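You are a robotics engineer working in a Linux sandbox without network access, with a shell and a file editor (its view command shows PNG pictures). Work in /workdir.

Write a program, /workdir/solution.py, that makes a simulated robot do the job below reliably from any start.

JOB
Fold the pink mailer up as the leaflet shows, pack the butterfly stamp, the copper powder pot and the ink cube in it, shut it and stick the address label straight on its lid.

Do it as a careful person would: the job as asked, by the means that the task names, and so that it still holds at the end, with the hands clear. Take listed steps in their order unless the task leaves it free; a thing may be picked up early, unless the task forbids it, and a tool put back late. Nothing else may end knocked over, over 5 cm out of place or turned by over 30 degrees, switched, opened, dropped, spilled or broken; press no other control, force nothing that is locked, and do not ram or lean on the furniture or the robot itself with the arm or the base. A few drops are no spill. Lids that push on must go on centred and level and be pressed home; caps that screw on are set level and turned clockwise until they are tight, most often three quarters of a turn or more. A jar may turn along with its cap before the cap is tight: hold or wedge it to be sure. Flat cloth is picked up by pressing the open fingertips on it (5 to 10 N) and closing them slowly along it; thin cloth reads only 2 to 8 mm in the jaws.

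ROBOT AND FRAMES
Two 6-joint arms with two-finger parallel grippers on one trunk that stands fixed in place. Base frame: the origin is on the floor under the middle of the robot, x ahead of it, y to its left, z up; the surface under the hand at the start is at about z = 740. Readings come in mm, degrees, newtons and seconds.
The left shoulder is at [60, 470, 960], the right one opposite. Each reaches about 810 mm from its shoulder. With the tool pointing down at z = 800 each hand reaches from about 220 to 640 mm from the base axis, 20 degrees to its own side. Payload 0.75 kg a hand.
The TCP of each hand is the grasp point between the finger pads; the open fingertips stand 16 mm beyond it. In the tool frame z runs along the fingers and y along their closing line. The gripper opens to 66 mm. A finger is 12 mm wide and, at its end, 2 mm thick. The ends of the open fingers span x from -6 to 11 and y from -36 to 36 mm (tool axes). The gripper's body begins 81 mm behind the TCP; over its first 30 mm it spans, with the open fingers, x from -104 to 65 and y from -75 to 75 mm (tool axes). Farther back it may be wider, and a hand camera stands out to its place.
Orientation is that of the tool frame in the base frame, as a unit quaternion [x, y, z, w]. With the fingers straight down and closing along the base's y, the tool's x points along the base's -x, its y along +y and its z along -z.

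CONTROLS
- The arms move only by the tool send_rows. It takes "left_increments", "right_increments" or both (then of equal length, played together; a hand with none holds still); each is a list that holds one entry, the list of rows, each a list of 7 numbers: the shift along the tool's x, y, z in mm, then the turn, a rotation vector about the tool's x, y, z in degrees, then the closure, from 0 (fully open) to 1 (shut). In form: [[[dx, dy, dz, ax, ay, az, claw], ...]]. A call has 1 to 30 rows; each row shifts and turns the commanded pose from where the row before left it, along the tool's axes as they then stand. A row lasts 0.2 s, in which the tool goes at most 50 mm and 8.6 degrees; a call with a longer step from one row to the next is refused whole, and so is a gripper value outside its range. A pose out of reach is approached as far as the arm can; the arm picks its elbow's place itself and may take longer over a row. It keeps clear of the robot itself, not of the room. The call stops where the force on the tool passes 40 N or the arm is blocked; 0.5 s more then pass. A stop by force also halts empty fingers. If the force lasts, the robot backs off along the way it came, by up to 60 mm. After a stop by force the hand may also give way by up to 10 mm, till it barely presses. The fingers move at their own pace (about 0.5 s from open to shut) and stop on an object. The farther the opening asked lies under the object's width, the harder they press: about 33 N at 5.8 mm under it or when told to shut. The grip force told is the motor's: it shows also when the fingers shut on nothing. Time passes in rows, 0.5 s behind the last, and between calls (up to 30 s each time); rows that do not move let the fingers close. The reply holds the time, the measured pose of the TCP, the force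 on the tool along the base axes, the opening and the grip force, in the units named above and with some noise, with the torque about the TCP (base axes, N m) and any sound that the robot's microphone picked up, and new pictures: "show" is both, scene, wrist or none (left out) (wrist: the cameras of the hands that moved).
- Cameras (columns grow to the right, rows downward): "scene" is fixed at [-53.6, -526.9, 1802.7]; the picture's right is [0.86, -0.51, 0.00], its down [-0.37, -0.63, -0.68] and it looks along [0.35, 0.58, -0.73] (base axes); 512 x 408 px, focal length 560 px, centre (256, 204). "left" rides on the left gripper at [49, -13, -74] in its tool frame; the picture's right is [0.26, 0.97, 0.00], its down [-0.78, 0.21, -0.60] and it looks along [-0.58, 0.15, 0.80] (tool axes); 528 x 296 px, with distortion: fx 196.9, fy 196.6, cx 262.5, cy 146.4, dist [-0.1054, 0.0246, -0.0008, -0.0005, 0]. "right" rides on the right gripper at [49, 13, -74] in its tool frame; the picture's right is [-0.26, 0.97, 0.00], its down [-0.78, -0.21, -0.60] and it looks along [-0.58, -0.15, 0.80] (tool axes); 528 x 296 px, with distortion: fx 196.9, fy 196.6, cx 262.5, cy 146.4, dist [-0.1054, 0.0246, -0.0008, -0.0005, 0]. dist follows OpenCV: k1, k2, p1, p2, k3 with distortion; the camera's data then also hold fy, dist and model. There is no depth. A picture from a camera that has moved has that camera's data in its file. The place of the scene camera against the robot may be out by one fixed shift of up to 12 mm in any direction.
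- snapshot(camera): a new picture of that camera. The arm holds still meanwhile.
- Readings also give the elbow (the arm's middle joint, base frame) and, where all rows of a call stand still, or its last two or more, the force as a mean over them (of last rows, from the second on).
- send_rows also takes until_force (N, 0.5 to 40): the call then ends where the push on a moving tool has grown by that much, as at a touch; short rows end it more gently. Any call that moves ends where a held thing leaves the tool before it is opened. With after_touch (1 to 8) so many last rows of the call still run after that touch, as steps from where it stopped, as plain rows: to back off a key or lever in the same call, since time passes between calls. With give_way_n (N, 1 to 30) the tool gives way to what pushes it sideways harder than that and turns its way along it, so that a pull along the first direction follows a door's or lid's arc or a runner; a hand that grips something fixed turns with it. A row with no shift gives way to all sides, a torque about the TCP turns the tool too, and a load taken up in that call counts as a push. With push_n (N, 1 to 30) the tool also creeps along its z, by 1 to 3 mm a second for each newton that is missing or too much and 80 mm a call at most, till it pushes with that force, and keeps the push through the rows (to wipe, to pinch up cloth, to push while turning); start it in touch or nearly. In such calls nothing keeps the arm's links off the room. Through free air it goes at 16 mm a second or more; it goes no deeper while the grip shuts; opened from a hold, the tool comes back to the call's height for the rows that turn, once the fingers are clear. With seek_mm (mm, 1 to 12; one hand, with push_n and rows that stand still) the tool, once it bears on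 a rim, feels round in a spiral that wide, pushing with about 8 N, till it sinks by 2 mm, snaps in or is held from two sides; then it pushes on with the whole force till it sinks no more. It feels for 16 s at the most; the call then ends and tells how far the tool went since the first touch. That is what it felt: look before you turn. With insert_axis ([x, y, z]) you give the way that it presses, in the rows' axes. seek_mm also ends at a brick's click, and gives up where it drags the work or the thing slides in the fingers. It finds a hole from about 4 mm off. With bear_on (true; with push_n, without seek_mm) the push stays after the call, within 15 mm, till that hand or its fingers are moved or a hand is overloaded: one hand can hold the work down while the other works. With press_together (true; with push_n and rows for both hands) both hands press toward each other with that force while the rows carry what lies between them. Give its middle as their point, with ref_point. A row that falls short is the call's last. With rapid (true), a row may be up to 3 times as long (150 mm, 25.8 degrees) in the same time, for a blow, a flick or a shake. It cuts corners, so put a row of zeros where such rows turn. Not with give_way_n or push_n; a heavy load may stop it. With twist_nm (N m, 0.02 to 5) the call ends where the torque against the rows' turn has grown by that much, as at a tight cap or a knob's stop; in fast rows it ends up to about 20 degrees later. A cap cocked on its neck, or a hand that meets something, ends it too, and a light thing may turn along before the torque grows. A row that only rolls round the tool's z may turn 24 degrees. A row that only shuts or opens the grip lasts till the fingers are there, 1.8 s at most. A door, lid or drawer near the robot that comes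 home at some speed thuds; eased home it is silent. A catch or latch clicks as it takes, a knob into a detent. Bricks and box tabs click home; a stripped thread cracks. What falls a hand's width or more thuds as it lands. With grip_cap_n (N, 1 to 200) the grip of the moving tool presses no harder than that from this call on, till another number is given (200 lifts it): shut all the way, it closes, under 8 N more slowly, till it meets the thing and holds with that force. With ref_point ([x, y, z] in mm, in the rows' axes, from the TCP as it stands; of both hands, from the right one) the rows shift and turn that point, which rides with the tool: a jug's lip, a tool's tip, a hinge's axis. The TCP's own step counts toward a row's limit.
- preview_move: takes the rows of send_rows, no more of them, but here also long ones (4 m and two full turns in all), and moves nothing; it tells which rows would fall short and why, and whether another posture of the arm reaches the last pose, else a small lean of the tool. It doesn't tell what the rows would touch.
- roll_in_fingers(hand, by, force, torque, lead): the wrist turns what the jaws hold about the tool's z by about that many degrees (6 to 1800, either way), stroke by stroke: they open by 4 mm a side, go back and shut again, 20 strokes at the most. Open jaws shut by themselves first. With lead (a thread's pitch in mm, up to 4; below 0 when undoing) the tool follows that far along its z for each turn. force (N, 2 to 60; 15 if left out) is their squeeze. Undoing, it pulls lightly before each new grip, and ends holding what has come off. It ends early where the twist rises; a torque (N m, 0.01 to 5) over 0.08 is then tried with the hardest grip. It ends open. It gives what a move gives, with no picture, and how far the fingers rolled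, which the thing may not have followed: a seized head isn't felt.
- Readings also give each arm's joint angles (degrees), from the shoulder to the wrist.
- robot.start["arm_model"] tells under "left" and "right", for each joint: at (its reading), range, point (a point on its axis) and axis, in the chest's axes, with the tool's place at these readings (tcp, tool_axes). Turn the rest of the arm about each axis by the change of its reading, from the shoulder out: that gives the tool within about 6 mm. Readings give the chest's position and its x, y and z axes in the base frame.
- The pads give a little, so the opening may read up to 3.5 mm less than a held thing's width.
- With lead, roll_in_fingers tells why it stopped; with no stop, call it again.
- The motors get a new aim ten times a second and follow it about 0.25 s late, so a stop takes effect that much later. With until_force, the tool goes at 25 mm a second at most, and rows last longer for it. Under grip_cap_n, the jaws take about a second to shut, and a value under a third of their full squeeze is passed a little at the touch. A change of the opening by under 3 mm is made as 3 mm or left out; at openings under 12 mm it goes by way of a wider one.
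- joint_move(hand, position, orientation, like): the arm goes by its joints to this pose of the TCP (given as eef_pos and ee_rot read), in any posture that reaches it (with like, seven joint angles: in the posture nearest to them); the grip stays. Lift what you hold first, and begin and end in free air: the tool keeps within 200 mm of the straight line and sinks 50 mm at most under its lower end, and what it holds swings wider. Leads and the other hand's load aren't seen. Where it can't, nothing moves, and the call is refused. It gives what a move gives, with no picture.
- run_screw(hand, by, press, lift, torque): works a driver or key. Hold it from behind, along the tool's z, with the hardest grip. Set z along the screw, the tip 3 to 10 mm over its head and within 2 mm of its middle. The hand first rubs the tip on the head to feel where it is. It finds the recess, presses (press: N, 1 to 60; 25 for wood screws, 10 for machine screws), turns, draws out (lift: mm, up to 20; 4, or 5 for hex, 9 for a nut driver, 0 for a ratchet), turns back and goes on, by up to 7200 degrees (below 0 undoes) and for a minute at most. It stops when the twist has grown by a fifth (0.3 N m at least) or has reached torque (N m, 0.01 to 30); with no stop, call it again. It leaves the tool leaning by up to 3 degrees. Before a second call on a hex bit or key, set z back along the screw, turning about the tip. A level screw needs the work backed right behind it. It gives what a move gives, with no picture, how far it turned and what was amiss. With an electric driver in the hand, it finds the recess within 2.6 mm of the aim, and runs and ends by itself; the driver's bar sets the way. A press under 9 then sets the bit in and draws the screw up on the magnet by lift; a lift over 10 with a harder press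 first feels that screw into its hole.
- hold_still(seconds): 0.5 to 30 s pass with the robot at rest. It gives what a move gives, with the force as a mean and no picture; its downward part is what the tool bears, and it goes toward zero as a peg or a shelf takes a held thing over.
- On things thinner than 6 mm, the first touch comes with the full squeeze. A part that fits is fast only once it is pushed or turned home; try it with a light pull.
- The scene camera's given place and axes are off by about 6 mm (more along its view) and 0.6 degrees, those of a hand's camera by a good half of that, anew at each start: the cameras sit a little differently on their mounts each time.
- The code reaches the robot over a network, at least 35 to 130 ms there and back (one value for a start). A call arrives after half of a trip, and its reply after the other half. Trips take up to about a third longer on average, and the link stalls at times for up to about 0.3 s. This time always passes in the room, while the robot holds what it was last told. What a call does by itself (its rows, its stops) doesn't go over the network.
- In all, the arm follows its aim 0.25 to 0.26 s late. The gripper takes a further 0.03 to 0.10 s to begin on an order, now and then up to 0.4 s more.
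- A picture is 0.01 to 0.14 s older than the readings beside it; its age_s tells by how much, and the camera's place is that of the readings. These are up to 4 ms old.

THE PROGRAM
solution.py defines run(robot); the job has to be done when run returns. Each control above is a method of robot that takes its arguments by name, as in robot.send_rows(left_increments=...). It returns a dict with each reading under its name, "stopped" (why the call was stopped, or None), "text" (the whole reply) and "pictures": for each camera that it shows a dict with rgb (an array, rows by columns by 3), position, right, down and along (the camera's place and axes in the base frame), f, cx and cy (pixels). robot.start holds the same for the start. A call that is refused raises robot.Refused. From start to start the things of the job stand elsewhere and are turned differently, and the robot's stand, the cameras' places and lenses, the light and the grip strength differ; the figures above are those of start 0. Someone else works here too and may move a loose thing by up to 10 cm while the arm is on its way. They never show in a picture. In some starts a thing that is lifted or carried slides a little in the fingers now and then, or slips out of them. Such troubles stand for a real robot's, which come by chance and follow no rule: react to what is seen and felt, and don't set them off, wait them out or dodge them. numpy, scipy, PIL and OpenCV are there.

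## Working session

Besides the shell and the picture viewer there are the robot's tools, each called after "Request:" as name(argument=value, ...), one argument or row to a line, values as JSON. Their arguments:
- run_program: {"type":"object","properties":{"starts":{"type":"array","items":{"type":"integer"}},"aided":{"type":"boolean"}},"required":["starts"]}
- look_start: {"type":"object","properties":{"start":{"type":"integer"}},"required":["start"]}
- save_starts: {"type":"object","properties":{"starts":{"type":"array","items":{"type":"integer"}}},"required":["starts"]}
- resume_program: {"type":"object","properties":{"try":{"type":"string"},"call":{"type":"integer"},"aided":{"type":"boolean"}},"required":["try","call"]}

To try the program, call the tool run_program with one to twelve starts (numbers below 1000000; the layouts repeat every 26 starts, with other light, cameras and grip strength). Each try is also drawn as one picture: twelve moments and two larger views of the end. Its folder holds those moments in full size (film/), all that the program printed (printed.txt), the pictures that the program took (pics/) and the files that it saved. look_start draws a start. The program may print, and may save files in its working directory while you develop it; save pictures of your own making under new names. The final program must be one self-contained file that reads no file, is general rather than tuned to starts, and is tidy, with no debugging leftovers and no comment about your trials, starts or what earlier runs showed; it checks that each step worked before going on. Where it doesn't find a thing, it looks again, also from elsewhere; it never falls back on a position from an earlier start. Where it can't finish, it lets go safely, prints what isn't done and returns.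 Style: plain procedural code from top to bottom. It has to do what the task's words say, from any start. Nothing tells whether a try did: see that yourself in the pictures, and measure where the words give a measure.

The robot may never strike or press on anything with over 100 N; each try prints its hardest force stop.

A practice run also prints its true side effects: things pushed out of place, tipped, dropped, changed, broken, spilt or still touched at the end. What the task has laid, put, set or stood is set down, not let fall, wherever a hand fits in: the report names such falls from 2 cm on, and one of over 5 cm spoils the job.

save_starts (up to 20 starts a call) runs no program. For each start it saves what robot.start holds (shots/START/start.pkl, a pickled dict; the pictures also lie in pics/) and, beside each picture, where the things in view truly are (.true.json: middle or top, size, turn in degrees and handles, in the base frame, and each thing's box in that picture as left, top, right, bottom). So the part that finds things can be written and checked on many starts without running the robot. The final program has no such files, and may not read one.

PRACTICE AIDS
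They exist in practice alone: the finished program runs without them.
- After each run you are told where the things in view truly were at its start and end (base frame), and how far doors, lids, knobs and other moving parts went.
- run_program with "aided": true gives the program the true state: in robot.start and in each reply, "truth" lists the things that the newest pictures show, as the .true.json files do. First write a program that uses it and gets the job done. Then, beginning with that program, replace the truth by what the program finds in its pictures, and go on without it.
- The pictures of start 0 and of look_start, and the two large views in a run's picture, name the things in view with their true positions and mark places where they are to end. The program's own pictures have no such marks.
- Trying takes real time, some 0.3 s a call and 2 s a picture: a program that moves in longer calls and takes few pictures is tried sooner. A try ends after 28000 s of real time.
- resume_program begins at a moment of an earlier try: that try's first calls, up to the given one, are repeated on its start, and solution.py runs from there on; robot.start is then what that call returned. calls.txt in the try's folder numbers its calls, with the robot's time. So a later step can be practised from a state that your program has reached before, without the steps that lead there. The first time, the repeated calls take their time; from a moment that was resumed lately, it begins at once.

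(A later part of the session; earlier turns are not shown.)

```bash
cd /workdir && cat src/b_vision.py | head -c 29000
```

```text
# ---------------------------------------------------------------- the shape of the mailer

def edge_points(outline, step):
    """Points about `step` apart along an open run of corners, and the outline's normal at each."""
    points, normals = [], []
    for a, b in zip(outline, outline[1:]):
        length = np.linalg.norm(b - a)
        n = max(1, int(length / step))
        points += [a + (b - a) * (i + 0.5) / n for i in range(n)]
        normals += [[(a - b)[1] / length, (b - a)[0] / length]] * n
    return np.array(points), np.array(normals)


def blank_outline():
    """The corners (u, v) of the flat blank, from the middle of the tuck flap round and back to it."""
    lid = [(0, 252.7), (54, 252.7), (62.2, 249.6), (68, 244.6), (71.6, 238.2), (73.1, 231), (73.2, 205.9),
           (78.2, 205.9), (78.2, 198.9), (121.8, 183.7), (121.8, 150.1), (113.9, 136.4), (105.7, 124.9),
           (97.5, 116.4), (88, 109.7), (79, 106.7), (79, 105.3)]
    side = [(86, 105.3), (86, 103.3), (108.5, 101.5), (133.2, 87.2), (133.2, 58.6), (129.6, 54.4), (130, 53.2),
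            (142.9, 53.2), (142.9, 49.5), (200.3, 46.2), (200.3, 9.2), (203.1, 7.2)]
    notch = [(11, -105.3), (9.5, -99.6), (5.5, -95.6), (0, -94.1)]
    half = lid + side + [(u, -v) for u, v in side[::-1]] + notch
    return np.array(half + [(-u, v) for u, v in half[-2::-1]], float)


def make_panels():
    """Each panel: its parent, a point on its crease, the direction it lies in, and its outline on the flat blank."""
    def both(half):
        return half + [(-u, v) for u, v in half[::-1]]

    front = [(84.8, -51.5), (86, -105.3), (11, -105.3), (9.5, -99.6), (5.5, -95.6), (1, -94.1)]
    tuck = [(73.2, 204.7), (73.1, 231), (71.6, 238.2), (68, 244.6), (62.2, 249.6), (54, 252.7)]
    ear = [(84.8, 53.4), (129.6, 54.4), (133.2, 58.6), (133.2, 87.2), (108.5, 101.5), (84.8, 103.3)]
    outer = [(88.2, -53.2), (142.2, -53.2), (142.2, 53.2), (88.2, 53.2)]
    top = [(141.25, -49.5), (148.1, -49.2), (148.1, 49.2), (141.25, 49.5)]
    inner = [(148.1, -49.2), (200.3, -46.2), (200.3, -9.2), (203.1, -7.2), (203.1, 7.2), (200.3, 9.2), (200.3, 46.2),
             (148.1, 49.2)]
    wing = [(76.8, 106.3), (88, 109.7), (97.5, 116.4), (105.7, 124.9), (113.9, 136.4), (121.8, 150.1), (121.8, 183.7),
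            (76.8, 199.4)]
    panels = {'base': (None, (0, 51.5), (0, -1), both([(88.2, -51.5), (88.2, 51.5)])),
              'front': ('base', (0, -51.5), (0, -1), both(front)),
              'back': ('base', (0, 51.5), (0, 1), both([(84.8, 51.5), (86, 105.0)])),
              'lid': ('back', (0, 104.6), (0, 1), both([(78.6, 104.6), (78.2, 205.4)])),
              'tuck': ('lid', (0, 204.7), (0, 1), both(tuck))}
    for h, s in SIDE.items():
        for name, parent, crease, outline in (('front ear', 'front', 84.8, [(u, -v) for u, v in ear]),
                                              ('back ear', 'back', 84.8, ear),
                                              ('outer', 'base', 88.2, outer),
                                              ('top', h + ' outer', 141.25, top),
                                              ('inner', h + ' top', 148.1, inner),
                                              ('wing', 'lid', 76.8, wing)):
            panels[h + ' ' + name] = (parent, (s * crease, 0), (s, 0), [(s * u, v) for u, v in outline])
    return panels


def panel_edge(outline):
    """Points (u, v, 0) all round a panel."""
    return np.pad(edge_points(np.array(outline + outline[:1], float), 3)[0], ((0, 0), (0, 1)))


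def panel_masks(outline):
    """A panel on the flat blank, one pixel a millimetre with u = v = 0 at (210, 110), softened for each coarseness."""
    fine = np.zeros((370 * 8, 420 * 8), np.uint8)
    cv2.fillPoly(fine, [np.int32(np.round((np.array(outline) + [210.5, 110.5]) * 8 - 0.5))], 255)
    mask = cv2.resize(fine, (420, 370), interpolation=cv2.INTER_AREA).astype(np.float32) / 255
    return {k: cv2.GaussianBlur(mask, (0, 0), 0.8 * k) for k in (1, 2, 4)}


RIM, RIM_NORMAL = edge_points(blank_outline(), 0.5)
RIM_TREE = cKDTree(RIM)
PANELS = make_panels()
PANEL_EDGE = {name: panel_edge(panel[3]) for name, panel in PANELS.items()}
PANEL_MASKS = {name: panel_masks(panel[3]) for name, panel in PANELS.items()}
INDEX = {name: 3 + i for i, name in enumerate(PANELS)}  # the mailer's parameters: x, y, yaw and its creases' angles


def panel_frames(fold, place):
    """For each panel the turn and shift that take its flat (u, v, 0) to the base frame."""
    frames = {None: (Rz(place[2]), np.array([place[0], place[1], TABLE + CARD / 2]))}
    for name, (parent, crease, out, _) in PANELS.items():
        R, t = frames[parent]
        Q = rotv(np.radians(fold.get(name, 0.0)) * np.array([out[1], -out[0], 0]))
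        c = np.array([crease[0], crease[1], 0])
        frames[name] = R @ Q, t + R @ (c - Q @ c)
    del frames[None]
    return frames


def card_points(fold, place):
    """Points along the edges of all panels, in the base frame."""
    return np.vstack([PANEL_EDGE[name][::6] @ R.T + t for name, (R, t) in panel_frames(fold, place).items()])


# ---------------------------------------------------------------- cameras and colours

def view(h):
    """A new picture of a hand's camera, with the arm's joint angles and the camera's seat on the hand."""
    pic = dict(S['robot'].snapshot(camera=h)['pictures'][h])
    c, C = np.array(pic['position'], float), square(np.array([pic['right'], pic['down'], pic['along']]).T)
    p, R = S[h]['read']
    pic.update(hand=h, q=S[h]['q'].copy(), seat=(R.T @ (c - p), R.T @ C))
    return pic


def camera(pic, zero=None, mount=None):
    """Place and axes of a picture's camera, corrected by the joints' zeros and the error of its mount."""
    arm = S[pic['hand']]
    zero = arm['zero'] if zero is None else zero
    mount = arm['mount'] if mount is None else mount
    p, R = fk(arm, pic['q'] + zero)[:2]
    return p + R @ (pic['seat'][0] + mount[:3]), R @ rotv(mount[3:]) @ pic['seat'][1]


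def project(pic, P):
    """The pixels of points given in the camera's frame."""
    k1, k2, p1, p2, _ = pic['dist']
    z = np.maximum(P[..., 2], 1e-3)
    x, y = P[..., 0] / z, P[..., 1] / z
    r2 = np.minimum(x * x + y * y, 6)
    k = 1 + k1 * r2 + k2 * r2 * r2
    x, y = x * k + 2 * p1 * x * y + p2 * (r2 + 2 * x * x), y * k + p1 * (r2 + 2 * y * y) + 2 * p2 * x * y
    return np.stack([pic['f'] * x + pic['cx'], pic['fy'] * y + pic['cy']], -1)


def rays(pic, uv):
    """The rays of pixels in the camera's frame."""
    k1, k2, p1, p2, _ = pic['dist']
    uv = np.asarray(uv, float).reshape(-1, 2)
    x = xd = (uv[:, 0] - pic['cx']) / pic['f']
    y = yd = (uv[:, 1] - pic['cy']) / pic['fy']
    for _ in range(20):
        r2 = x * x + y * y
        k = 1 + k1 * r2 + k2 * r2 * r2
        x, y = (xd - 2 * p1 * x * y - p2 * (r2 + 2 * x * x)) / k, (yd - p1 * (r2 + 2 * y * y) - 2 * p2 * x * y) / k
    return np.stack([x, y, np.ones_like(x)], -1)


def blurred(image, sigma):
    return cv2.GaussianBlur(image.astype(np.float32), (0, 0), sigma)


def shrunk(image, k):
    return cv2.resize(image, None, fx=1 / k, fy=1 / k, interpolation=cv2.INTER_AREA)


def without_specks(mask):
    return cv2.morphologyEx(mask.astype(np.uint8), cv2.MORPH_OPEN, np.ones((3, 3)))


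def lit(rgb, share):
    """Where a picture has more than a share of the brightness of its light parts."""
    brightness = blurred(rgb.max(-1), 0.7)
    return brightness > share * np.percentile(brightness, 85)


def colours(rgb):
    """How pink and how red each pixel is, whatever its brightness."""
    L = np.log(blurred(rgb, 0.7) + 6)
    return L[..., 2] + 0.6 * L[..., 0] - 1.6 * L[..., 1], L[..., 0] - L[..., 1]


def dark_mask(rgb):
    """Where a picture shows the robot or something else that is dark and colourless."""
    return without_specks(~lit(rgb, 0.42) & (colours(rgb)[1] < 0.25) | ~lit(rgb, 0.25))


def card_colour(rgb):
    """The pinkness of the card in a picture that shows much of the flat blank."""
    pinkness = colours(rgb)[0][lit(rgb, 0.42)]
    return np.median(pinkness[pinkness > np.percentile(pinkness, 97) - 0.15])


def card_share(rgb, level):
    """How much of each pixel is pink card; along its edges by the mix of the colours on either side."""
    mix = blurred(rgb.astype(np.float32) @ np.float32([0.45, -1.45, 1]), 0.6)
    pinkness, redness = colours(rgb)
    pink = without_specks((pinkness > level - 0.14) & (redness > 0.1) & lit(rgb, 0.25))
    core, near = cv2.erode(pink, np.ones((3, 3))), cv2.dilate(pink, np.ones((7, 7)))
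    rest = 1 - np.maximum(near, cv2.dilate(dark_mask(rgb), np.ones((5, 5))))
    high, low = [blurred(mix * w, 4) / (blurred(w, 4) + 1e-6) for w in (core, rest)]
    share = np.clip((mix - low) / np.maximum(high - low, 4), 0, 1) * near
    return np.maximum(share, cv2.erode(pink, np.ones((5, 5))))


# ---------------------------------------------------------------- finding the mailer

def read_card(pic):
    """A picture at coarseness 1, 2 and 4, with each pixel's ray, weight and weighted share of card."""
    card = card_share(pic['rgb'], S[pic['hand']]['pink'])
    weight = 1 - cv2.dilate(dark_mask(pic['rgb']), np.ones((5, 5))).astype(np.float32)
    rows, columns = card.shape
    D = rays(pic, np.mgrid[:columns, :rows].T + 0.5).reshape(rows, columns, 3).astype(np.float32)
    return {k: dict(pic, k=k, pose=camera(pic), rays=shrunk(D, k), weight=shrunk(weight, k),
                    card=shrunk(card * weight, k)) for k in (1, 2, 4)}


def draw_mailer(pic, frames):
    """The share of card that each pixel would show."""
    c, C = pic['pose']
    card = np.zeros_like(pic['card'])
    for name, (R, t) in frames.items():
        uv = project(pic, (PANEL_EDGE[name][::4] @ R.T + t - c) @ C) / pic['k']
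        (x0, y0), (x1, y1) = np.maximum([uv.min(0) - 4, uv.max(0) + 5], 0).astype(int)
        box, eye = np.s_[y0:y1, x0:x1], (R.T @ (c - t)).astype(np.float32)
        if card[box].size and abs(eye[2]) > CARD:
            D = cv2.transform(pic['rays'][box], R.T @ C)
            depth = -eye[2] / (D[..., 2] + 1e-9)
            u, v = eye[0] + 210 + depth * D[..., 0], eye[1] + 110 + depth * D[..., 1]
            card[box] += (depth > 0) * cv2.remap(PANEL_MASKS[name][pic['k']], u, v, cv2.INTER_LINEAR)
    return np.minimum(card, 1)


def unlike(views, x, k, blur=0.8):
    """Pixel by pixel, how the mailer with place and angles x differs from the pictures."""
    frames = panel_frames(dict(zip(PANELS, x[3:])), x[:3])
    differences = [draw_mailer(v[k], frames) * v[k]['weight'] - v[k]['card'] for v in views]
    return k * np.concatenate([blurred(d, blur).ravel() for d in differences])


def confirmed(views, x):
    """The share of the mailer's outline that the pictures fill with card."""
    frames = panel_frames(dict(zip(PANELS, x[3:])), x[:3])
    drawn = [draw_mailer(v[2], frames) for v in views]
    filled, visible = [sum(np.sum(d * v[2][part]) for d, v in zip(drawn, views)) for part in ('card', 'weight')]
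    return filled / (visible + 30)


def believed(creases=()):
    """The mailer's place and angles as last known, and how far each may be out."""
    return (np.r_[S['place'], [S['fold'][name] for name in PANELS]],
            np.r_[15, 15, 6, [15 if name in creases else 2 for name in PANELS]])


def cost(r, x, prior):
    """The pixels' differences r, weighed against how far x lies from what is expected."""
    return r @ r + TRUST * np.log1p(((x - prior[0]) / prior[1]) ** 2).sum()


def scan(views, x, prior, i, grid):
    """The best of x and of its variants that have the values of a grid from index i on."""
    options = [x] + [np.r_[x[:i], values, x[i + np.size(values):]] for values in grid]
    return min(options, key=lambda y: cost(unlike(views, y, 4), y, prior))


def refine(views, x, prior, free, k, rounds, blur=0.8):
    """Damped Gauss-Newton steps on some of the parameters, each drawn toward what is expected of it."""
    r = unlike(views, x, k, blur)
    for _ in range(rounds):
        J = np.array([unlike(views, x + k * e, k, blur) - unlike(views, x - k * e, k, blur)
                      for e in np.eye(len(x))[free]]) / (2 * k)
        pull = (TRUST / (prior[1] ** 2 + (x - prior[0]) ** 2))[free]
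        step = np.zeros(len(x))
        step[free] = -np.linalg.solve(J @ J.T + np.diag(pull + 0.02), J @ r + pull * (x - prior[0])[free])
        options = [(r, x)] + [(unlike(views, x + f * step, k, blur), x + f * step) for f in (0.4, 1, 2)]
        r, better = min(options, key=lambda option: cost(*option, prior))
        x, change = better, np.abs(better - x).max()
        if change < 0.25 * k:
            break
    return x


def fit_place(views, x, prior, reach=100):
    """Try places within a reach, then turns, and refine the best."""
    x = scan(views, x, prior, 0, x[:2] + reach * np.mgrid[-1:1:9j, -1:1:9j].reshape(2, -1).T)
    x = scan(views, x, prior, 2, x[2] + np.arange(-40, 41, 8))
    return refine(views, x, prior, [0, 1, 2], 4, 8, 1.5)


def fit_creases(views, x, prior, creases):
    """Try each crease at all angles; the three of a side go together."""
    for name in creases:
        grid = np.arange(0, 31, 5) if name == 'base' else np.arange(-40, 131, 8)
        if name.endswith('outer'):
            grid = [(a, min(0.7 * b, 90), max(0.3 * b, b - 90)) for a in range(0, 91, 10) for b in range(0, 181, 20)]
        if not name.endswith(('top', 'inner')):
            x = scan(views, x, prior, INDEX[name], grid)
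    return x


def fit_mailer(views, creases):
    """The parameters of the mailer that explain the pictures best; the creases named may have moved far."""
    prior = believed(creases)
    refolded = fit_creases(views, prior[0], prior, creases)
    guesses = [prior[0], refolded] if np.any(refolded != prior[0]) else [prior[0]]
    options = [fit_creases(views, fit_place(views, x, prior), prior, creases) for x in guesses]
    x = min(options, key=lambda y: cost(unlike(views, y, 4), y, prior))
    free = [0, 1, 2] + [INDEX[name] for name in PANELS if name in creases or name not in S['latched'] + ['base']]
    for k, rounds in ((4, 4), (2, 3), (1, 2)):
        x = refine(views, x, prior, free, k, rounds)
    return x


def locate(hands):
    """Measure the mailer's place and the creases that are being worked on with the cameras of some hands."""
    views = [read_card(view(h)) for h in hands]
    creases = S['creases']
    if S['fold']['back'] > 20 and not (S['latched'] or 'base' in creases or any(S[h]['press'] for h in HANDS)):
        creases = ['base'] + creases  # the lid's weight may rock a base up that nothing holds down
    x = fit_mailer(views, creases)
    if confirmed(views, x) < 0.6:
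        return False
    S['place'] = np.r_[x[:2], wrap(x[2])]
    S['fold'].update({name: x[INDEX[name]] for name in creases})
    S['fold']['base'] = max(S['fold']['base'], 0)
    return True


def find_blank():
    """Find the flat blank anywhere in front of the robot."""
    pics = [view(h) for h in HANDS]
    for pic in pics:
        S[pic['hand']]['pink'] = card_colour(pic['rgb'])
    views, prior = [read_card(pic) for pic in pics], believed()
    x = scan(views, prior[0], prior, 0, np.mgrid[240:561:40, -200:241:40, -180:180:20].reshape(3, -1).T)
    x = fit_place(views, x, prior, 40)
    S['place'] = np.r_[x[:2], wrap(x[2])]
    return confirmed(views, x) > 0.6


# ---------------------------------------------------------------- calibrating on the flat blank

def pink_edge(rgb, level):
    """Pixels on the outline of the card."""
    big = cv2.resize(card_share(rgb, level), None, fx=4, fy=4, interpolation=cv2.INTER_LINEAR) > 0.5
    lines = cv2.findContours(big.astype(np.uint8), cv2.RETR_EXTERNAL, cv2.CHAIN_APPROX_NONE)[0]
    uv = (np.vstack([[[0, 0]]] + [c[:, 0] for c in lines if cv2.contourArea(c) > 1000])[::8] + 0.5) / 4
    clear = cv2.erode(1 - dark_mask(rgb), np.ones((9, 9)), borderValue=0)
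    return uv[clear[uv[:, 1].astype(int), uv[:, 0].astype(int)] > 0]


def fit_camera(pic, place):
    """The camera's pose from the outline of the flat blank, its information matrix, and how many pixels agree."""
    (c, C), edge = camera(pic), rays(pic, pink_edge(pic['rgb'], S[pic['hand']]['pink']))

    def on_blank(x):
        """The (u, v) of the outline's pixels, and how wide each is there, for a camera moved by x."""
        eye, D = c + x[:3], edge @ (rotv(x[3:]) @ C).T
        depth = (TABLE + CARD - eye[2]) / np.minimum(D[:, 2], -1e-2)
        P = (eye + D * depth[:, None] - [place[0], place[1], 0]) @ Rz(place[2])
        return P[:, :2], depth * np.linalg.norm(edge, axis=1) / pic['f']

    x, pull = np.zeros(6), np.diag([15.0 ** -2] * 3 + [0.08 ** -2] * 3)
    for scale in (14, 12, 10, 8, 6, 4, 3, 2, 2, 1.5, 1, 1, 1, 1):
        P, pixel = on_blank(x)
        d, j = RIM_TREE.query(P)
        r = ((P - RIM[j]) * RIM_NORMAL[j]).sum(1) / pixel
        J = np.stack([((on_blank(x + e)[0] - P) * RIM_NORMAL[j]).sum(1) / pixel / e.max()
                      for e in np.diag([1e-2] * 3 + [1e-4] * 3)], 1)
        w = 1 / (1 + (d / pixel / scale) ** 2) ** 2 / scale ** 2 / 2
        H = J.T @ (J * w[:, None])
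        x -= np.linalg.solve(H + pull, J.T @ (w * r) + pull @ x)
    return c + x[:3], rotv(x[3:]) @ C, H, int(np.sum(d / pixel < 1))


def calibrate(pics):
    """Find the joints' zeros, the cameras' mounts and the blank's place from pictures of the flat blank."""
    seen, prior = [], believed()
    for h in HANDS:
        S[h]['pink'] = np.median([card_colour(pic['rgb']) for pic in pics if pic['hand'] == h])
    for pic in pics:
        place = fit_place([read_card(pic)], prior[0], prior, 60)[:3]
        c, C, H, count = fit_camera(pic, place)
        noise = np.linalg.inv(H + 1e-6 * np.eye(6)) + np.diag([0.6 ** 2] * 3 + [0.003 ** 2] * 3)
        if count > 80:
            seen.append((pic, c - np.r_[place[:2], 0], C, place[2], np.linalg.cholesky(np.linalg.inv(noise)).T))
    if any(sum(pic['hand'] == h for pic, *_ in seen) < 4 for h in HANDS):
        return False
    of_arm = np.r_[np.radians([1, 0.6, 0.6, 2.5, 2.5, 2.5]), [4] * 3, np.radians([0.3] * 3)]
    spread = np.r_[of_arm, of_arm, 40, 40, 8]

    def misfit(x):
        x, out = x * spread, [x]
        place = S['place'] + x[24:]
        for pic, c, C, yaw, L in seen:
            k, Y = 12 * HANDS.index(pic['hand']), Rz(place[2] - yaw)
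            c1, C1 = camera(pic, x[k:k + 6], x[k + 6:k + 12])
            out.append(L @ np.r_[c1 - Y @ c - np.r_[place[:2], 0], logr(C1 @ (Y @ C).T)])
        return np.concatenate(out)

    fit = least_squares(misfit, np.zeros(27), loss='soft_l1', f_scale=2.0)
    S['chi'] = np.sqrt(2 * fit.cost / len(fit.fun)), len(seen)
    if fit.cost > 2 * len(fit.fun):
        return False
    x = fit.x * spread
    for k, h in enumerate(HANDS):
        S[h]['zero'], S[h]['mount'] = x[12 * k:12 * k + 6], x[12 * k + 6:12 * k + 12]
    S['place'] += x[24:]
    return True


# ---------------------------------------------------------------- finding the other things

def patch(x0, x1, y0, y1):
    return [(x0, y0), (x1, y0), (x1, y1), (x0, y1)]


def ring(radius):
    return [(radius * cos(a), radius * sin(a)) for a in range(0, 360, 10)]


WOOD, SHADE, INK = (160, 125, 78), (105, 62, 72), (45, 42, 38)
BUTTERFLY = [(1, 1), (7, 12.5), (12, 15.5), (17, 16.3), (20.5, 12.5), (19.5, 6.5), (15.2, 0), (16.4, -7), (15, -13.3),
             (9.7, -16.3), (4.5, -13), (1, -4), (5, -12.3), (9.7, -14.5), (13.3, -12), (14.4, -6.7), (13.3, 0),
             (17.5, 7), (18.5, 12), (16.3, 14.4), (12, 14.3), (7.3, 11.8)]
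# each thing from above: the radius that is compared, the grounds it may lie on, and its coloured shapes
LOOKS = {STAMP: (22, (WOOD, SHADE), [((190, 162, 110), patch(-25, 25, -20, 20)), ((145, 122, 84), ring(8)),
                                     (INK, patch(-1.4, 1.4, -7, 5)), (INK, BUTTERFLY),
                                     (INK, [(-x, y) for x, y in BUTTERFLY])]),
         POT: (28, (WOOD, SHADE), [((55, 55, 56), ring(22))]),
         CUBE: (26, (WOOD, SHADE), [((190, 186, 176), patch(-18, 18, -3, 18)), ((95, 93, 88), patch(-14, 14, 3, 11)),
                                    ((80, 120, 165), patch(-18, 18, -18, -3))]),
         LABEL: (58, ((60, 62, 66), (215, 145, 160)),
                 [((225, 225, 222), patch(-35, 35, -45, 45)), ((150, 150, 150), patch(-30, 28, 31, 40)),
                  ((195, 195, 193), patch(-30, 10, -7, 25)), ((125, 125, 125), patch(-24, 24, -35, -18))])}
SURE = {STAMP: 0.42, POT: 0.58, CUBE: 0.48, LABEL: 0.66}  # the likeness from which a thing counts as found


def tones(rgb):
    """Brightness and two colour differences, on a logarithmic scale."""
    return np.log(rgb.astype(np.float32) + 15) @ np.float32([[0.2, 2, 0], [0.6, -2, -1.2], [0.2, 0, 1.2]])


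def pattern(name, ground, yaw, step):
    """The tones of a thing on a ground, less their mean, with pixels `step` mm wide, and the disc that they fill."""
    radius, _, shapes = LOOKS[name]
    n = radius // step
    rgb = np.full((8 * n, 8 * n, 3), ground, np.uint8)
    for colour, outline in shapes:
        corners = np.array(outline) @ Rz(yaw)[:2, :2].T * 4 / step + 4 * n - 0.5
        cv2.fillPoly(rgb, [np.int32(np.round(corners))], colour)
    T = tones(cv2.GaussianBlur(shrunk(rgb, 4), (0, 0), 0.8))
    disc = (np.hypot(*np.mgrid[-n:n, -n:n] + 0.5) < n).astype(np.float32)
    return (T - T[disc > 0].mean(0)) * disc[..., None], disc


def from_above(pic, middle, yaw, half):
    """The level plane round a point as the picture shows it, one pixel a millimetre."""
    c, C = camera(pic)
    P = middle + np.pad(np.mgrid[-half:half, -half:half].T + 0.5, ((0, 0), (0, 0), (0, 1))) @ Rz(yaw).T
    uv = np.float32(project(pic, (P - c) @ C) - 0.5)
    return cv2.remap(pic['rgb'], uv, None, cv2.INTER_LINEAR, borderMode=cv2.BORDER_REPLICATE)


def likeness(product, variance, T):
    """The correlation of a pattern with an image; faint contrast counts for less."""
    return product / np.sqrt((np.maximum(variance, 0) + 0.1 * np.sum(T ** 2)) * np.sum(T ** 2))


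def in_sight(pic, middle, half):
    """Which points of a level grid, 2 mm fine, a picture shows from steeply above."""
    c, C = camera(pic)
    D = middle - c + np.pad(np.mgrid[-half:half + 1:2, -half:half + 1:2].T, ((0, 0), (0, 0), (0, 1)))
    uv, size = project(pic, D @ C), np.array(pic['rgb'].shape[1::-1])
    return (np.hypot(D[..., 0], D[..., 1]) < -1.4 * D[..., 2]) & (uv > 10).all(-1) & (uv < size - 10).all(-1)


def match(pic, name, middle, half):
    """How well a thing's top is matched in a picture within `half` of a point, and its middle and turn there."""
    radius, grounds, _ = LOOKS[name]
    image, shown = tones(shrunk(from_above(pic, middle, 0, half + radius), 2)), in_sight(pic, middle, half)
    disc = pattern(name, grounds[0], 0, 2)[1]
    total = sum(cv2.matchTemplate(image[..., i], disc, cv2.TM_CCORR) ** 2 for i in range(3))
    variance = cv2.matchTemplate((image ** 2).sum(-1), disc, cv2.TM_CCORR) - total / disc.sum()
    options = []
    for ground in grounds:
        for yaw in range(0, 1 if name == POT else 360, 12):
            T = pattern(name, ground, yaw, 2)[0]
            scores = shown * likeness(cv2.matchTemplate(image, T, cv2.TM_CCORR), variance, T)
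            _, value, _, corner = cv2.minMaxLoc(scores)
            options.append((value, corner, yaw, ground))
    value, corner, yaw, ground = max(options)
    T, disc = pattern(name, ground, 0, 1)

    def mismatch(x):
        seen = tones(from_above(pic, np.r_[x[:2], middle[2]], x[2], radius))[disc > 0]
        return -likeness(np.sum(seen * T[disc > 0]), np.sum((seen - seen.mean(0)) ** 2), T)

    x = np.r_[middle[:2] + 2 * np.array(corner) - half, yaw]
    fit = minimize(mismatch, x, method='Nelder-Mead',
                   options=dict(initial_simplex=x + np.eye(4, 3) * [2, 2, 6], xatol=0.1, fatol=1e-3))
    return min(-fit.fun, value + 0.2), np.r_[fit.x[:2], middle[2]], fit.x[2]


def spot(name, h, top=None):
    """Look for a thing round a point, by default where it was last seen."""
    score, *seen = match(view(h), name, S['seen'][name][0] if top is None else top, 110)
    if score > SURE[name]:
        S['seen'][name] = tuple(seen)
    return score > SURE[name]
```

```bash
cd /workdir && sed -n 1,480p src/c_job.py
```

```text
# ---------------------------------------------------------------- poses about the mailer

def at(u, v, z=0.0):
    """A point given in the mailer's frame, with z counted from the table."""
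    return np.r_[S['place'][:2], TABLE] + Rz(S['place'][2]) @ [u, v, z]


def local(p):
    """A point's (u, v, z) in the mailer's frame."""
    return (p - at(0, 0)) @ Rz(S['place'][2])


def lean(azimuth, tilt, roll=0.0):
    """Hand axes with the azimuth counted from the mailer's u."""
    return hand_axes(S['place'][2] + azimuth, tilt, roll)


def pitched(R, angle):
    """Hand axes turned about the mailer's u, the tips toward the lid."""
    return rotv(np.radians(angle) * heading(S['place'][2])) @ R


def sideways(h, tilt=30, pitch=0, roll=None):
    """Hand axes that lean in from the hand's own side, by default with the camera toward the robot."""
    return pitched(lean(90 + 90 * SIDE[h], tilt, 90 * SIDE[h] if roll is None else roll), pitch)


def facing(h, tilt=0):
    """Hand axes for work on a side, pitched so that the gripper's motor stays off the upright lid."""
    return sideways(h, tilt, np.interp(tilt, (15, 30), (30, 14)))


def side_arc(h, crease, v, angle, radius, ahead=0.0):
    """Point on the arc of a flap that folds in from the hand's side."""
    return at(SIDE[h] * (crease + radius * cos(angle) - ahead), v, radius * sin(angle))


def front_arc(u, angle, radius, ahead=0.0):
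    """Point on the arc of the front wall."""
    return at(u, -51.5 - radius * cos(angle) + ahead, radius * sin(angle))


def ear_key(wall, style, width=None, press=0):
    """The left hand's grip on the standing back ear when the back wall is at that angle with the table."""
    up, out, offset, roll = {'low ear': (25, 18, 22, 0), 'high ear': (30, 15, 50, 180)}[style]
    p = at(-84.8, 51.5 + up * cos(wall) - out * sin(wall), 1.4 + up * sin(wall) + out * cos(wall))
    return key(p, lean(90, wall - offset, roll), width, press)


def under_key(v, z, tilt, width=66):
    """The right hand's lower finger under the front wall."""
    return key(at(22, v, z), lean(105, tilt, -90), width, finger=1)


def sweep_key(h, angle, z=16):
    """Shut fingertips on the circle of a front ear."""
    R = sideways(h, np.interp(angle, (20, 80), (8, 24)), np.interp(angle, (20, 90, 150), (22, 0, -12)))
    return key(at(SIDE[h] * (84.8 + 33 * cos(angle)), -51.5 + 33 * sin(angle), z), R, 0)


def front_key(angle, width=None, press=0):
    """The left hand's grip on the front wall."""
    return key(front_arc(-28, angle, 30), sideways('left', 25, 90 - angle, 0), width, press)


def side_key(h, u, z, tilt, width, finger=-1):
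    """The leading (-1) or the trailing (1) finger of the hand that rolls a side wall over."""
    return key(at(SIDE[h] * u, np.interp(z, (12, 28), (-6, -14)), z), facing(h, tilt + 0.3), width, finger=finger)


def wall_key(h, width=None, press=0):
    """A grip from above on the rolled side wall of the hand's own side."""
    return key(at(SIDE[h] * 85, -14, 26), facing(h), width, press)


def wing_key(h, angle, radius=30):
    """Fingers that carry a wing of the upright lid round while the rear one stays behind the lid."""
    u, v = 76.8 + radius * cos(angle) + 5 * sin(angle), LID - radius * sin(angle)
    width = max(0, LID + 4 - v)
    return key(at(SIDE[h] * u, v + width / 2, 106), sideways(h, 50 if h == 'left' else 35, roll=180), width)


def tuck_key(angle, radius=36):
    """Shut fingertips on the back of the tuck flap of the upright lid."""
    p = at(0, LID - radius * sin(angle) + 3 * cos(angle), 154.6 + radius * cos(angle) + 4 * sin(angle))
    return key(p, sideways('right', 35, roll=180), 0)


def on_lid(lid, radius):
    """(v, z) of a point on the outside of the lid."""
    return np.array([52.4 - radius * sin(lid) + 1.4 * cos(lid), 54.5 + radius * cos(lid) + 1.4 * sin(lid)])


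def on_tuck(lid, tuck, depth):
    """(v, z) of a point on the outside of the tuck flap."""
    a = lid + tuck
    return np.array([52.4 - 100.1 * sin(lid) - depth * sin(a) + 1.4 * cos(a),
                     54.5 + 100.1 * cos(lid) + depth * cos(a) + 1.4 * sin(a)])


def lid_key(lid):
    """The right hand's shut fingertips on the outside of the lid."""
    R = sideways('right', np.interp(lid, (0, 60), (35, 15)), np.interp(lid, (0, 70), (0, 28)), 0)
    return key(at(0, *on_lid(lid, 86)), R, 0)


def vee_key(front, back, lead=(0, 0), press=0):
    """The right hand's two fingertips at two points (v, z) in the mailer's middle plane."""
    d = back - front
    v, z = (front + back) / 2 + lead
    R = sideways('right', 15, np.degrees(np.arctan2(d[1], d[0])), 0)
    return key(at(0, v, z + 1.5), R, np.linalg.norm(d), press)


def item_key(name, foot, azimuth, width=None):
    """A grip on a thing whose foot is at that point, pitched so that the hand will fit between front wall and lid."""
    size, height = ITEMS[name]['size'], ITEMS[name]['grip']
    pitch = np.interp(S['goals'][name][1], (-22, 2, 22), (10, 16, 30))
    ahead = (size[2] - height) / 2 * sin(pitch) / cos(pitch)
    return key(foot + ahead * heading(azimuth) + height * UP, hand_axes(azimuth, pitch, 180), width)


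def packed_key(name, width=None):
    """The grip on a thing that stands at its place in the tray."""
    return item_key(name, at(*S['goals'][name], CARD), S['place'][2] + 90, width)


def lay_key(angle, radius, width=0, back=0):
    """The right hand with the label's near end, its far end on the lid."""
    p = at(LABEL_U, 46.5 - radius * cos(angle) - back, 55.5 + radius * sin(angle))
    return key(p, lean(90, np.interp(angle, (5, 52), (58, 45)), -90), width, finger=1 if width else 0)


def drag_keys(middle, swing, reach, z=CARD, press=0):
    """Both hands' tips on the flat blank, on either side of a point."""
    keys = {}
    for h, s in SIDE.items():
        p = np.r_[middle, TABLE + z] + reach * heading(swing - 90 * s)
        tilt = np.interp(np.linalg.norm((p - S[h]['point'][1])[:2]), (420, 700), (10, 36))
        keys[h] = key(p, hand_axes(65 * s, tilt, 90 * s), 0, press)
    return keys


# ---------------------------------------------------------------- room to work

def needs(stage):
    """The most demanding keys of a stage, each with its hand, and the angles at which the card then stands."""
    h = 'right' if stage.startswith('right') else 'left'
    o, s = other(h), SIDE[h]
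    if stage in ('left back ear', 'right back ear'):
        return [(o, key(at(-s * 34, 42), sideways(o, 20), 0)),
                (h, key(at(s * 142, 74), sideways(h, 8), 66, finger=1)),
                (h, key(at(s * 51, 74), sideways(h, 25), 30, finger=1))], {}
    if stage == 'back':
        return [(h, ear_key(0, 'low ear', 33)), (o, key(at(55, -22), facing(o, 16), 0))], {}
    if stage == 'front':
        return [(h, ear_key(82, 'low ear', 0)), (h, ear_key(18, 'low ear', 33)), (o, under_key(-106, 10, 26)),
                (o, under_key(-78, 8, 34)), (o, key(at(28, -108, 20), sideways(o), 0)),
                (h, key(at(-10, 33), sideways(h, 30, 9), 0))], {'back': 30}
    if stage in ('left front ear', 'right front ear'):
        return [(h, key(at(s * 108, -100, 16), sweep_key(h, 0)[1], 0)), (h, sweep_key(h, 90)), (h, sweep_key(h, 162)),
                (o, key(at(0, 0), sideways(o, 28), 0))], {'back': 35}
    if stage in ('left side', 'right side'):
        lift = ((208, 14, 30), (155, 68, 30), (133, 79, 25), (110, 82, 20), (91, 80, 15))
        work = [(h, side_key(h, u, z, tilt, 66, 1)) for u, z, tilt in lift]
        work += [(h, side_key(h, 160, 60, 15, 14)), (h, side_key(h, 52, 27, 7, 39)), (h, wall_key(h, 0))]
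        if h == 'left':
            return [(o, wall_key(o, 0))] + work, {'back': 90, 'right outer': 90}
        return [(o, ear_key(a, 'high ear', 33)) for a in (35, 95)] + [(o, front_key(90, 36))] + work, {'back': 35}
    keys = [(h, packed_key(name, 50)) for name in ITEMS] + [(h, wing_key(h, -40, 38)), (o, wing_key(o, -40, 38))]
    keys += [(h, key(at(-86, 5, 56), sideways(h, 35), 0)), (o, tuck_key(-35, 42)), (o, lid_key(-19)), (o, lid_key(80)),
             (o, lay_key(52, 74)), (o, lay_key(4, 72, 16, 24))]
    return keys, {'back': 90, 'left outer': 90, 'right outer': 90}


def gap(P, names):
    """How far points stay from the things of those names."""
    least = np.full(P.shape[:-1], 99.0)
    for name in names:
        top, yaw = (at(0, 0), S['place'][2]) if name == TRAY else S['seen'][name]
        for middle, half in SHAPES[name]:
            Q = np.abs((P - top) @ Rz(yaw) - middle) - half
            least = np.minimum(least, np.linalg.norm(np.maximum(Q, 0), axis=-1) + np.minimum(Q.max(-1), 0))
    return least


def balls_at(h, goal):
    """The centres and radii of the balls that stand for a hand at a key."""
    p, R, width, _ = goal
    balls = hand_balls(h, width)
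    return p + (balls[:, :3] - TIP) @ R.T, balls[:, 3]


def hand_room(h, goal, names, shifts=np.zeros((1, 3))):
    """For each shift of a key, the least of the spare reach, the wrist's bend and the gaps to stand and things."""
    P, r = balls_at(h, goal)
    P = P + shifts[:, None]
    x, y, z = (goal[0] - 216 * goal[1][:, 2] + shifts - S[h]['point'][1]).T
    level = np.hypot(x, y)
    span = np.hypot(level, z)
    slope = np.arctan2(z, level) - np.arccos(np.minimum((span ** 2 - 3450) / (600 * span), 1))
    forearm = np.c_[x / level * np.cos(slope), y / level * np.cos(slope), np.sin(slope)]
    bend = np.degrees(np.arccos(np.minimum(forearm @ goal[1][:, 2], 1)))
    stand = np.hypot(np.maximum(P[..., 0] - 180, 0), np.maximum(P[..., 2] - 833, 0)) - 5
    return np.min([585 - span, bend - 2, (np.minimum(stand, gap(P, names)) - r).min(1)], axis=0)


def best_shift(keys, card, names, middle):
    """The shift that brings a point of the mailer to where keys and card have most room, and that room."""
    XY = np.mgrid[280:445:5.0, -100:205:5.0].reshape(2, -1).T
    shifts = np.vstack([np.zeros(3), np.c_[XY - middle[:2], np.zeros(len(XY))]])
    room = np.min([hand_room(h, k, names, shifts) for h, k in keys]
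                  + [gap(card + f * shifts[:, None], names).min(1) + 8 * (f < 1) for f in (0.5, 1)], axis=0)
    high = np.vstack([balls_at(h, k)[0] + np.outer(balls_at(h, k)[1], [1, 0, 0]) for h, k in keys] + [card])
    leaflet = S['far'] + 10 - (high[:, 0] - 0.6 * (high[:, 2] - TABLE)).max() - shifts[:, 0]
    support = middle[0] + shifts[:, 0] - min(S['near'] + 100, 365) + 10
    room = np.min([room, leaflet, support], axis=0)
    i = np.argmax(np.minimum(room, 14) - 0.025 * np.linalg.norm(shifts, axis=1) - 2 * shifts.any(1))
    return shifts[i], room[i]


def best_place(stage, names=None):
    """The shift of the mailer that suits a stage, and the room that it leaves."""
    keys, fold = needs(stage)
    return best_shift(keys, card_points(fold, S['place']), S['seen'] if names is None else names, at(0, 0))


def in_place(stage, angle, distance):
    """Whether the mailer lies square and at the place for a stage, within an angle and a distance."""
    return abs(wrap(S['place'][2] + 90)) < angle and np.linalg.norm(best_place(stage)[0]) < distance


def make_room(h, stage):
    """Drag the mailer with the hand that holds it to the place for a stage; by a wall it is also turned square."""
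    turn = wrap(-90 - S['place'][2]) if S[h]['holds'] == 'wall' else 0
    S['place'][2] += turn
    shift = best_place(stage)[0]
    if shift.any() or abs(turn) > 1:
        p, R = aimed(h)
        goal = at(0, 0) + Rz(turn) @ (p - at(0, 0)) + shift
        lag = give(h, 3 * (goal - p) / np.linalg.norm(goal - p))
        glide(h, [key(q, Rz(turn) @ R, None, S[h]['press']) for q in (goal + lag, goal)], 4, 2)
        S['place'][:2] += shift[:2]


# ---------------------------------------------------------------- looking and holding

def park(h):
    """Take a hand far out to its own side."""
    rise(h, 200)
    travel(h, key([300, -SIDE[h] * 400, 950], hand_axes(SIDE[h] * 20, 0), 66))


def release(h):
    """Let go of the card; a back wall that is held up by its ear is eased back first."""
    if S[h]['holds'] in ('low ear', 'high ear') and S['fold']['back'] > 50 and not S['latched']:
        turn_ear(42, 4)
    if S[h]['holds']:
        let_go(h, back=110 if S[h]['holds'] == 'lid' else 60)


def aside(h, height=200):
    """Take a hand to its place beside the mailer, from where its camera sees it."""
    release(h)
    p, R = aimed(h)
    goal = in_reach(h, key(at(0, 0, height) - [80, SIDE[h] * 150, 0], hand_axes(SIDE[h] * 60, 15), 66))
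    if np.linalg.norm(p - goal[0]) + 100 * np.linalg.norm(R - goal[1]) > 40:
        rise(h, 90)
        travel(h, goal)


def look():
    """Measure the mailer anew, the free hands standing aside; again from elsewhere if it is not where it was."""
    hands = [h for h in HANDS if not S[h]['press']]
    for height in (200, 280, 200, 245):
        before = at(0, 0)
        for h in hands:
            aside(h, height)
        if locate(hands) and np.linalg.norm(at(0, 0) - before) < 40:
            return
    raise Failed('the mailer is not to be seen')


def inspect(name, h, top):
    """Look for a thing from close above a point."""
    rise(h, top[2] - TABLE + 125)
    travel(h, in_reach(h, key(top + [-20, 0, 125], hand_axes(0, 0), 66)))
    return spot(name, h, top)


def search(*names):
    """Look for things from high over the table, strip by strip, and make sure of each from close by."""
    h, missing = 'right' if LABEL in names else 'left', list(names)
    park(other(h))
    for y in -SIDE[h] * np.array([300, 130, 470, -30]):
        pics = []
        for x, tilt in ((300, 0), (330, 20), (440, 20)):
            rise(h, 230)
            travel(h, in_reach(h, key([x, y, TABLE + 250], hand_axes(0, tilt), 66)))
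            pics.append(view(h))
        for name in list(missing):
            middle = np.array([450, y, TABLE + (FEEDER if name == LABEL else ITEMS[name]['size'][2])])
            found = sorted((match(pic, name, middle, 270) for pic in pics), key=lambda option: -option[0])
            if any(score > SURE[name] - 0.12 and inspect(name, h, top) for score, top, _ in found):
                missing.remove(name)
        if not missing:
            break
    park(h)
    return not missing


def pin(h, u, v, R, stage=None, force=18):
    """Hold the base down with the shut fingertips, in place of the other hand, and drag it to the place for a stage."""
    if S[other(h)]['press']:
        aside(other(h))
    release(h)
    for drag in (9, 13, 15):
        height = 12 + 1.5 * (60 - v) * sin(S['fold']['base'])
        options = [pitched(R, -a) for a in range(0, 31, 5)]
        first = max(options, key=lambda Q: min(hand_room(h, key(at(u, v), Q, 0), [])[0], 1))
        descend(h, key(at(u, v, height), first, 0), height + 2 if S[h]['press'] else 110)
        glide(h, [key(at(u, v, CARD), first), key(at(u, v, CARD), first, 0, drag)], 3)
        S['fold']['base'] = 0
        if stage:
            make_room(h, stage)
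        glide(h, [key(aimed(h)[0], R, 0, drag), key(aimed(h)[0], R, 0, force)], 3, 3)
        if not stage:
            return
        look()
        if np.linalg.norm((aimed(h)[0] - at(u, v))[:2]) < 14:
            return
    raise Failed('the mailer does not follow the fingers')


def pinch(h, part, goal, press, height=110, start=42 * UP):
    """Take a part of the card between the fingers and bear down on it."""
    descend(h, key(goal[0] + start, *goal[1:3]), height)
    settle(h, goal)
    grip(h, 0)
    S[h]['holds'] = part
    if S[h]['width'] < 0.8:
        raise Failed('the %s is not between the %s fingers' % (part, h))
    glide(h, [key(*goal[:2], 0, press)], 3)


def take_ear(style, press):
    """Take the left back ear, and note the hinge about which it will swing."""
    wall = S['fold']['back'] - S['fold']['base']
    goal = ear_key(wall, style, 33)
    S['ear'] = dict(wall=wall, slip=0, hinge=at(0, 51.5, 1.4), axis=heading(S['place'][2]), key=goal)
    pinch('left', style, goal, press)


def turn_ear(wall, press, pull=0.0):
    """Swing the back wall to an angle with the table by the ear that the left hand holds, pulling toward the front."""
    h, ear = 'left', S['ear']
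    (p, R), hinge = ear['key'][:2], ear['hinge']
    now = ear['wall'] + np.degrees(logr(aimed(h)[1] @ R.T) @ ear['axis'])
    lead = give(h, pull * heading(S['place'][2] - 90))
    turns = [rotv(np.radians(a - ear['wall']) * ear['axis']) for a in np.linspace(now, wall, 6)[1:]]
    glide(h, [key(hinge + Q @ (p - hinge) + lead, Q @ R, 0, press) for Q in turns], 4, 4)
    S['fold'].update(back=wall, base=0)


def back_off(h):
    """Put back what a hand carries, open it, draw it out along its fingers and lift it."""
    for _ in range(3):
        try:
            if h == 'left' and S['carrying'] and S[h]['width'] > 28:
                name, goal = S['carrying']
                rise(h, 95)
                cross(name, over(goal, 50))
                set_down(goal)
            elif S[h]['holds']:
                release(h)
            elif aimed(h)[0][2] < TABLE + 180:
                let_go(h, min(66, S[h]['width'] + 24), 40)
            return rise(h, 130)
        except (Failed, S['robot'].Refused) as trouble:
            print('The %s hand did not get clear: %s' % (h, trouble))


def recover():
    """After a trouble: the hand that holds the mailer bears down anew, the other gets clear, and both look."""
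    for h in sorted(HANDS, key=lambda h: not S[h]['press']):
        if S[h]['press'] and not S[other(h)]['press']:
            heel(h, 0)
        else:
            back_off(h)
    S.update(carrying=None, heel=0)
    if 'far' in S:
        look()


def attempt(what, act, *args, tries=3):
    """Repeat a step until it reports that it has worked."""
    for _ in range(tries):
        try:
            if act(*args):
                return
        except Failed as trouble:
            print('Trouble while trying to %s: %s' % (what, trouble))
            recover()
    raise Failed('could not ' + what)


# ---------------------------------------------------------------- getting ready

def survey():
    """Find the blank, and calibrate both arms on pictures of it from many sides."""
    for h in HANDS:
        park(h)
    for h in HANDS:
        aside(h, 250)
    if not find_blank():
        return False
    for h in HANDS:
        park(h)
    pics, middle = [], at(0, 60)
    for h in HANDS:
        d = middle - S[h]['point'][1]
        azimuth = np.degrees(np.arctan2(d[1], d[0]))
        for back, height, swing, tilt, roll in ((120, 130, -10, 20, 45), (60, 150, 0, 15, 0), (110, 100, 15, 35, -60),
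                                                (40, 120, 0, 30, -130), (20, 130, -5, 35, 60), (60, 130, 0, 25, 110)):
            for k in range(30):
                goal = key(middle - (back + 4 * k) * heading(azimuth) + height * UP,
                           hand_axes(azimuth + SIDE[h] * swing, tilt + k, SIDE[h] * roll), 66)
                if np.linalg.norm(goal[0] - 216 * goal[1][:, 2] - S[h]['point'][1]) < 560:
                    break
            travel(h, goal)
            pics.append(view(h))
        park(h)
    if not calibrate(pics):
        return False
    x = card_points({}, S['place'])[:, 0]
    S.update(near=x.min(), far=max(x.max(), 560))  # the free depth of the table; the leaflet stands behind it
    return True


def others(name):
    """What the left hand has to keep clear of while it deals with a thing."""
    return [n for n in S['seen'] if n != name] + [TRAY] * bool(S['latched'])


def best_azimuth(name, foot, azimuths):
    """The azimuth from which the left hand best takes or sets down a thing at that place, and its merit."""
    d = foot - S['left']['point'][1]

    def merit(azimuth):
        aslant = wrap(azimuth - np.degrees(np.arctan2(d[1], d[0])))  # the wrist's roll ends where this is nought
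        room = hand_room('left', item_key(name, foot, azimuth, 66), others(name), np.outer((0, 30, 60, 90), UP))
        return min(*room, abs(aslant) - 15, 10) - 0.02 * abs(aslant - 45)

    return max(((azimuth, merit(azimuth)) for azimuth in azimuths), key=lambda option: option[1])


def cross(name, goal):
    """Bring the left hand to a key on its way to a thing or with it, as low as the tray and the other things allow."""
    h, arm = 'left', S['left']
    here, balls = key(*aimed(h)), hand_balls(h, arm['opening'])
    if S['carrying']:
        balls = np.vstack([balls, [4, 0, 10, 32]])

    def risk(height):
        ends = [in_reach(h, over(k, z))[:2] for k in (here, goal) for z in range(110, height, 20)]
        lifted = tips_at(arm, in_reach(h, over(here, height))[0], arm['aim'] + arm['zero'])
        way = route(h, lifted, in_reach(h, over(goal, height)))
        poses = [(p - R @ TIP, R) for p, R in ends] + [fk(arm, q)[:2] for q in way]
        room = (gap(np.array([p + balls[:, :3] @ R.T for p, R in poses]), others(name)) - balls[:, 3]).min(1)
        return np.sum(np.maximum(14 - room, 0) ** 2) + 0.5 * height

    descend(h, goal, min(range(50 if S['carrying'] else 90, 271, 20), key=risk))


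def draw_away(name):
    """Slide a thing away from the tray under a fingertip."""
    h, (top, yaw) = 'left', S['seen'][name]
    R, goal = sideways(h, 40, 0, 0), top + [0, 60, 0]
    descend(h, key(top + 10 * UP, R, 0))
    glide(h, [key(top, R), key(top, R, 0, 5), key(goal, R, 0, 5), key(goal, R)], 3)
```

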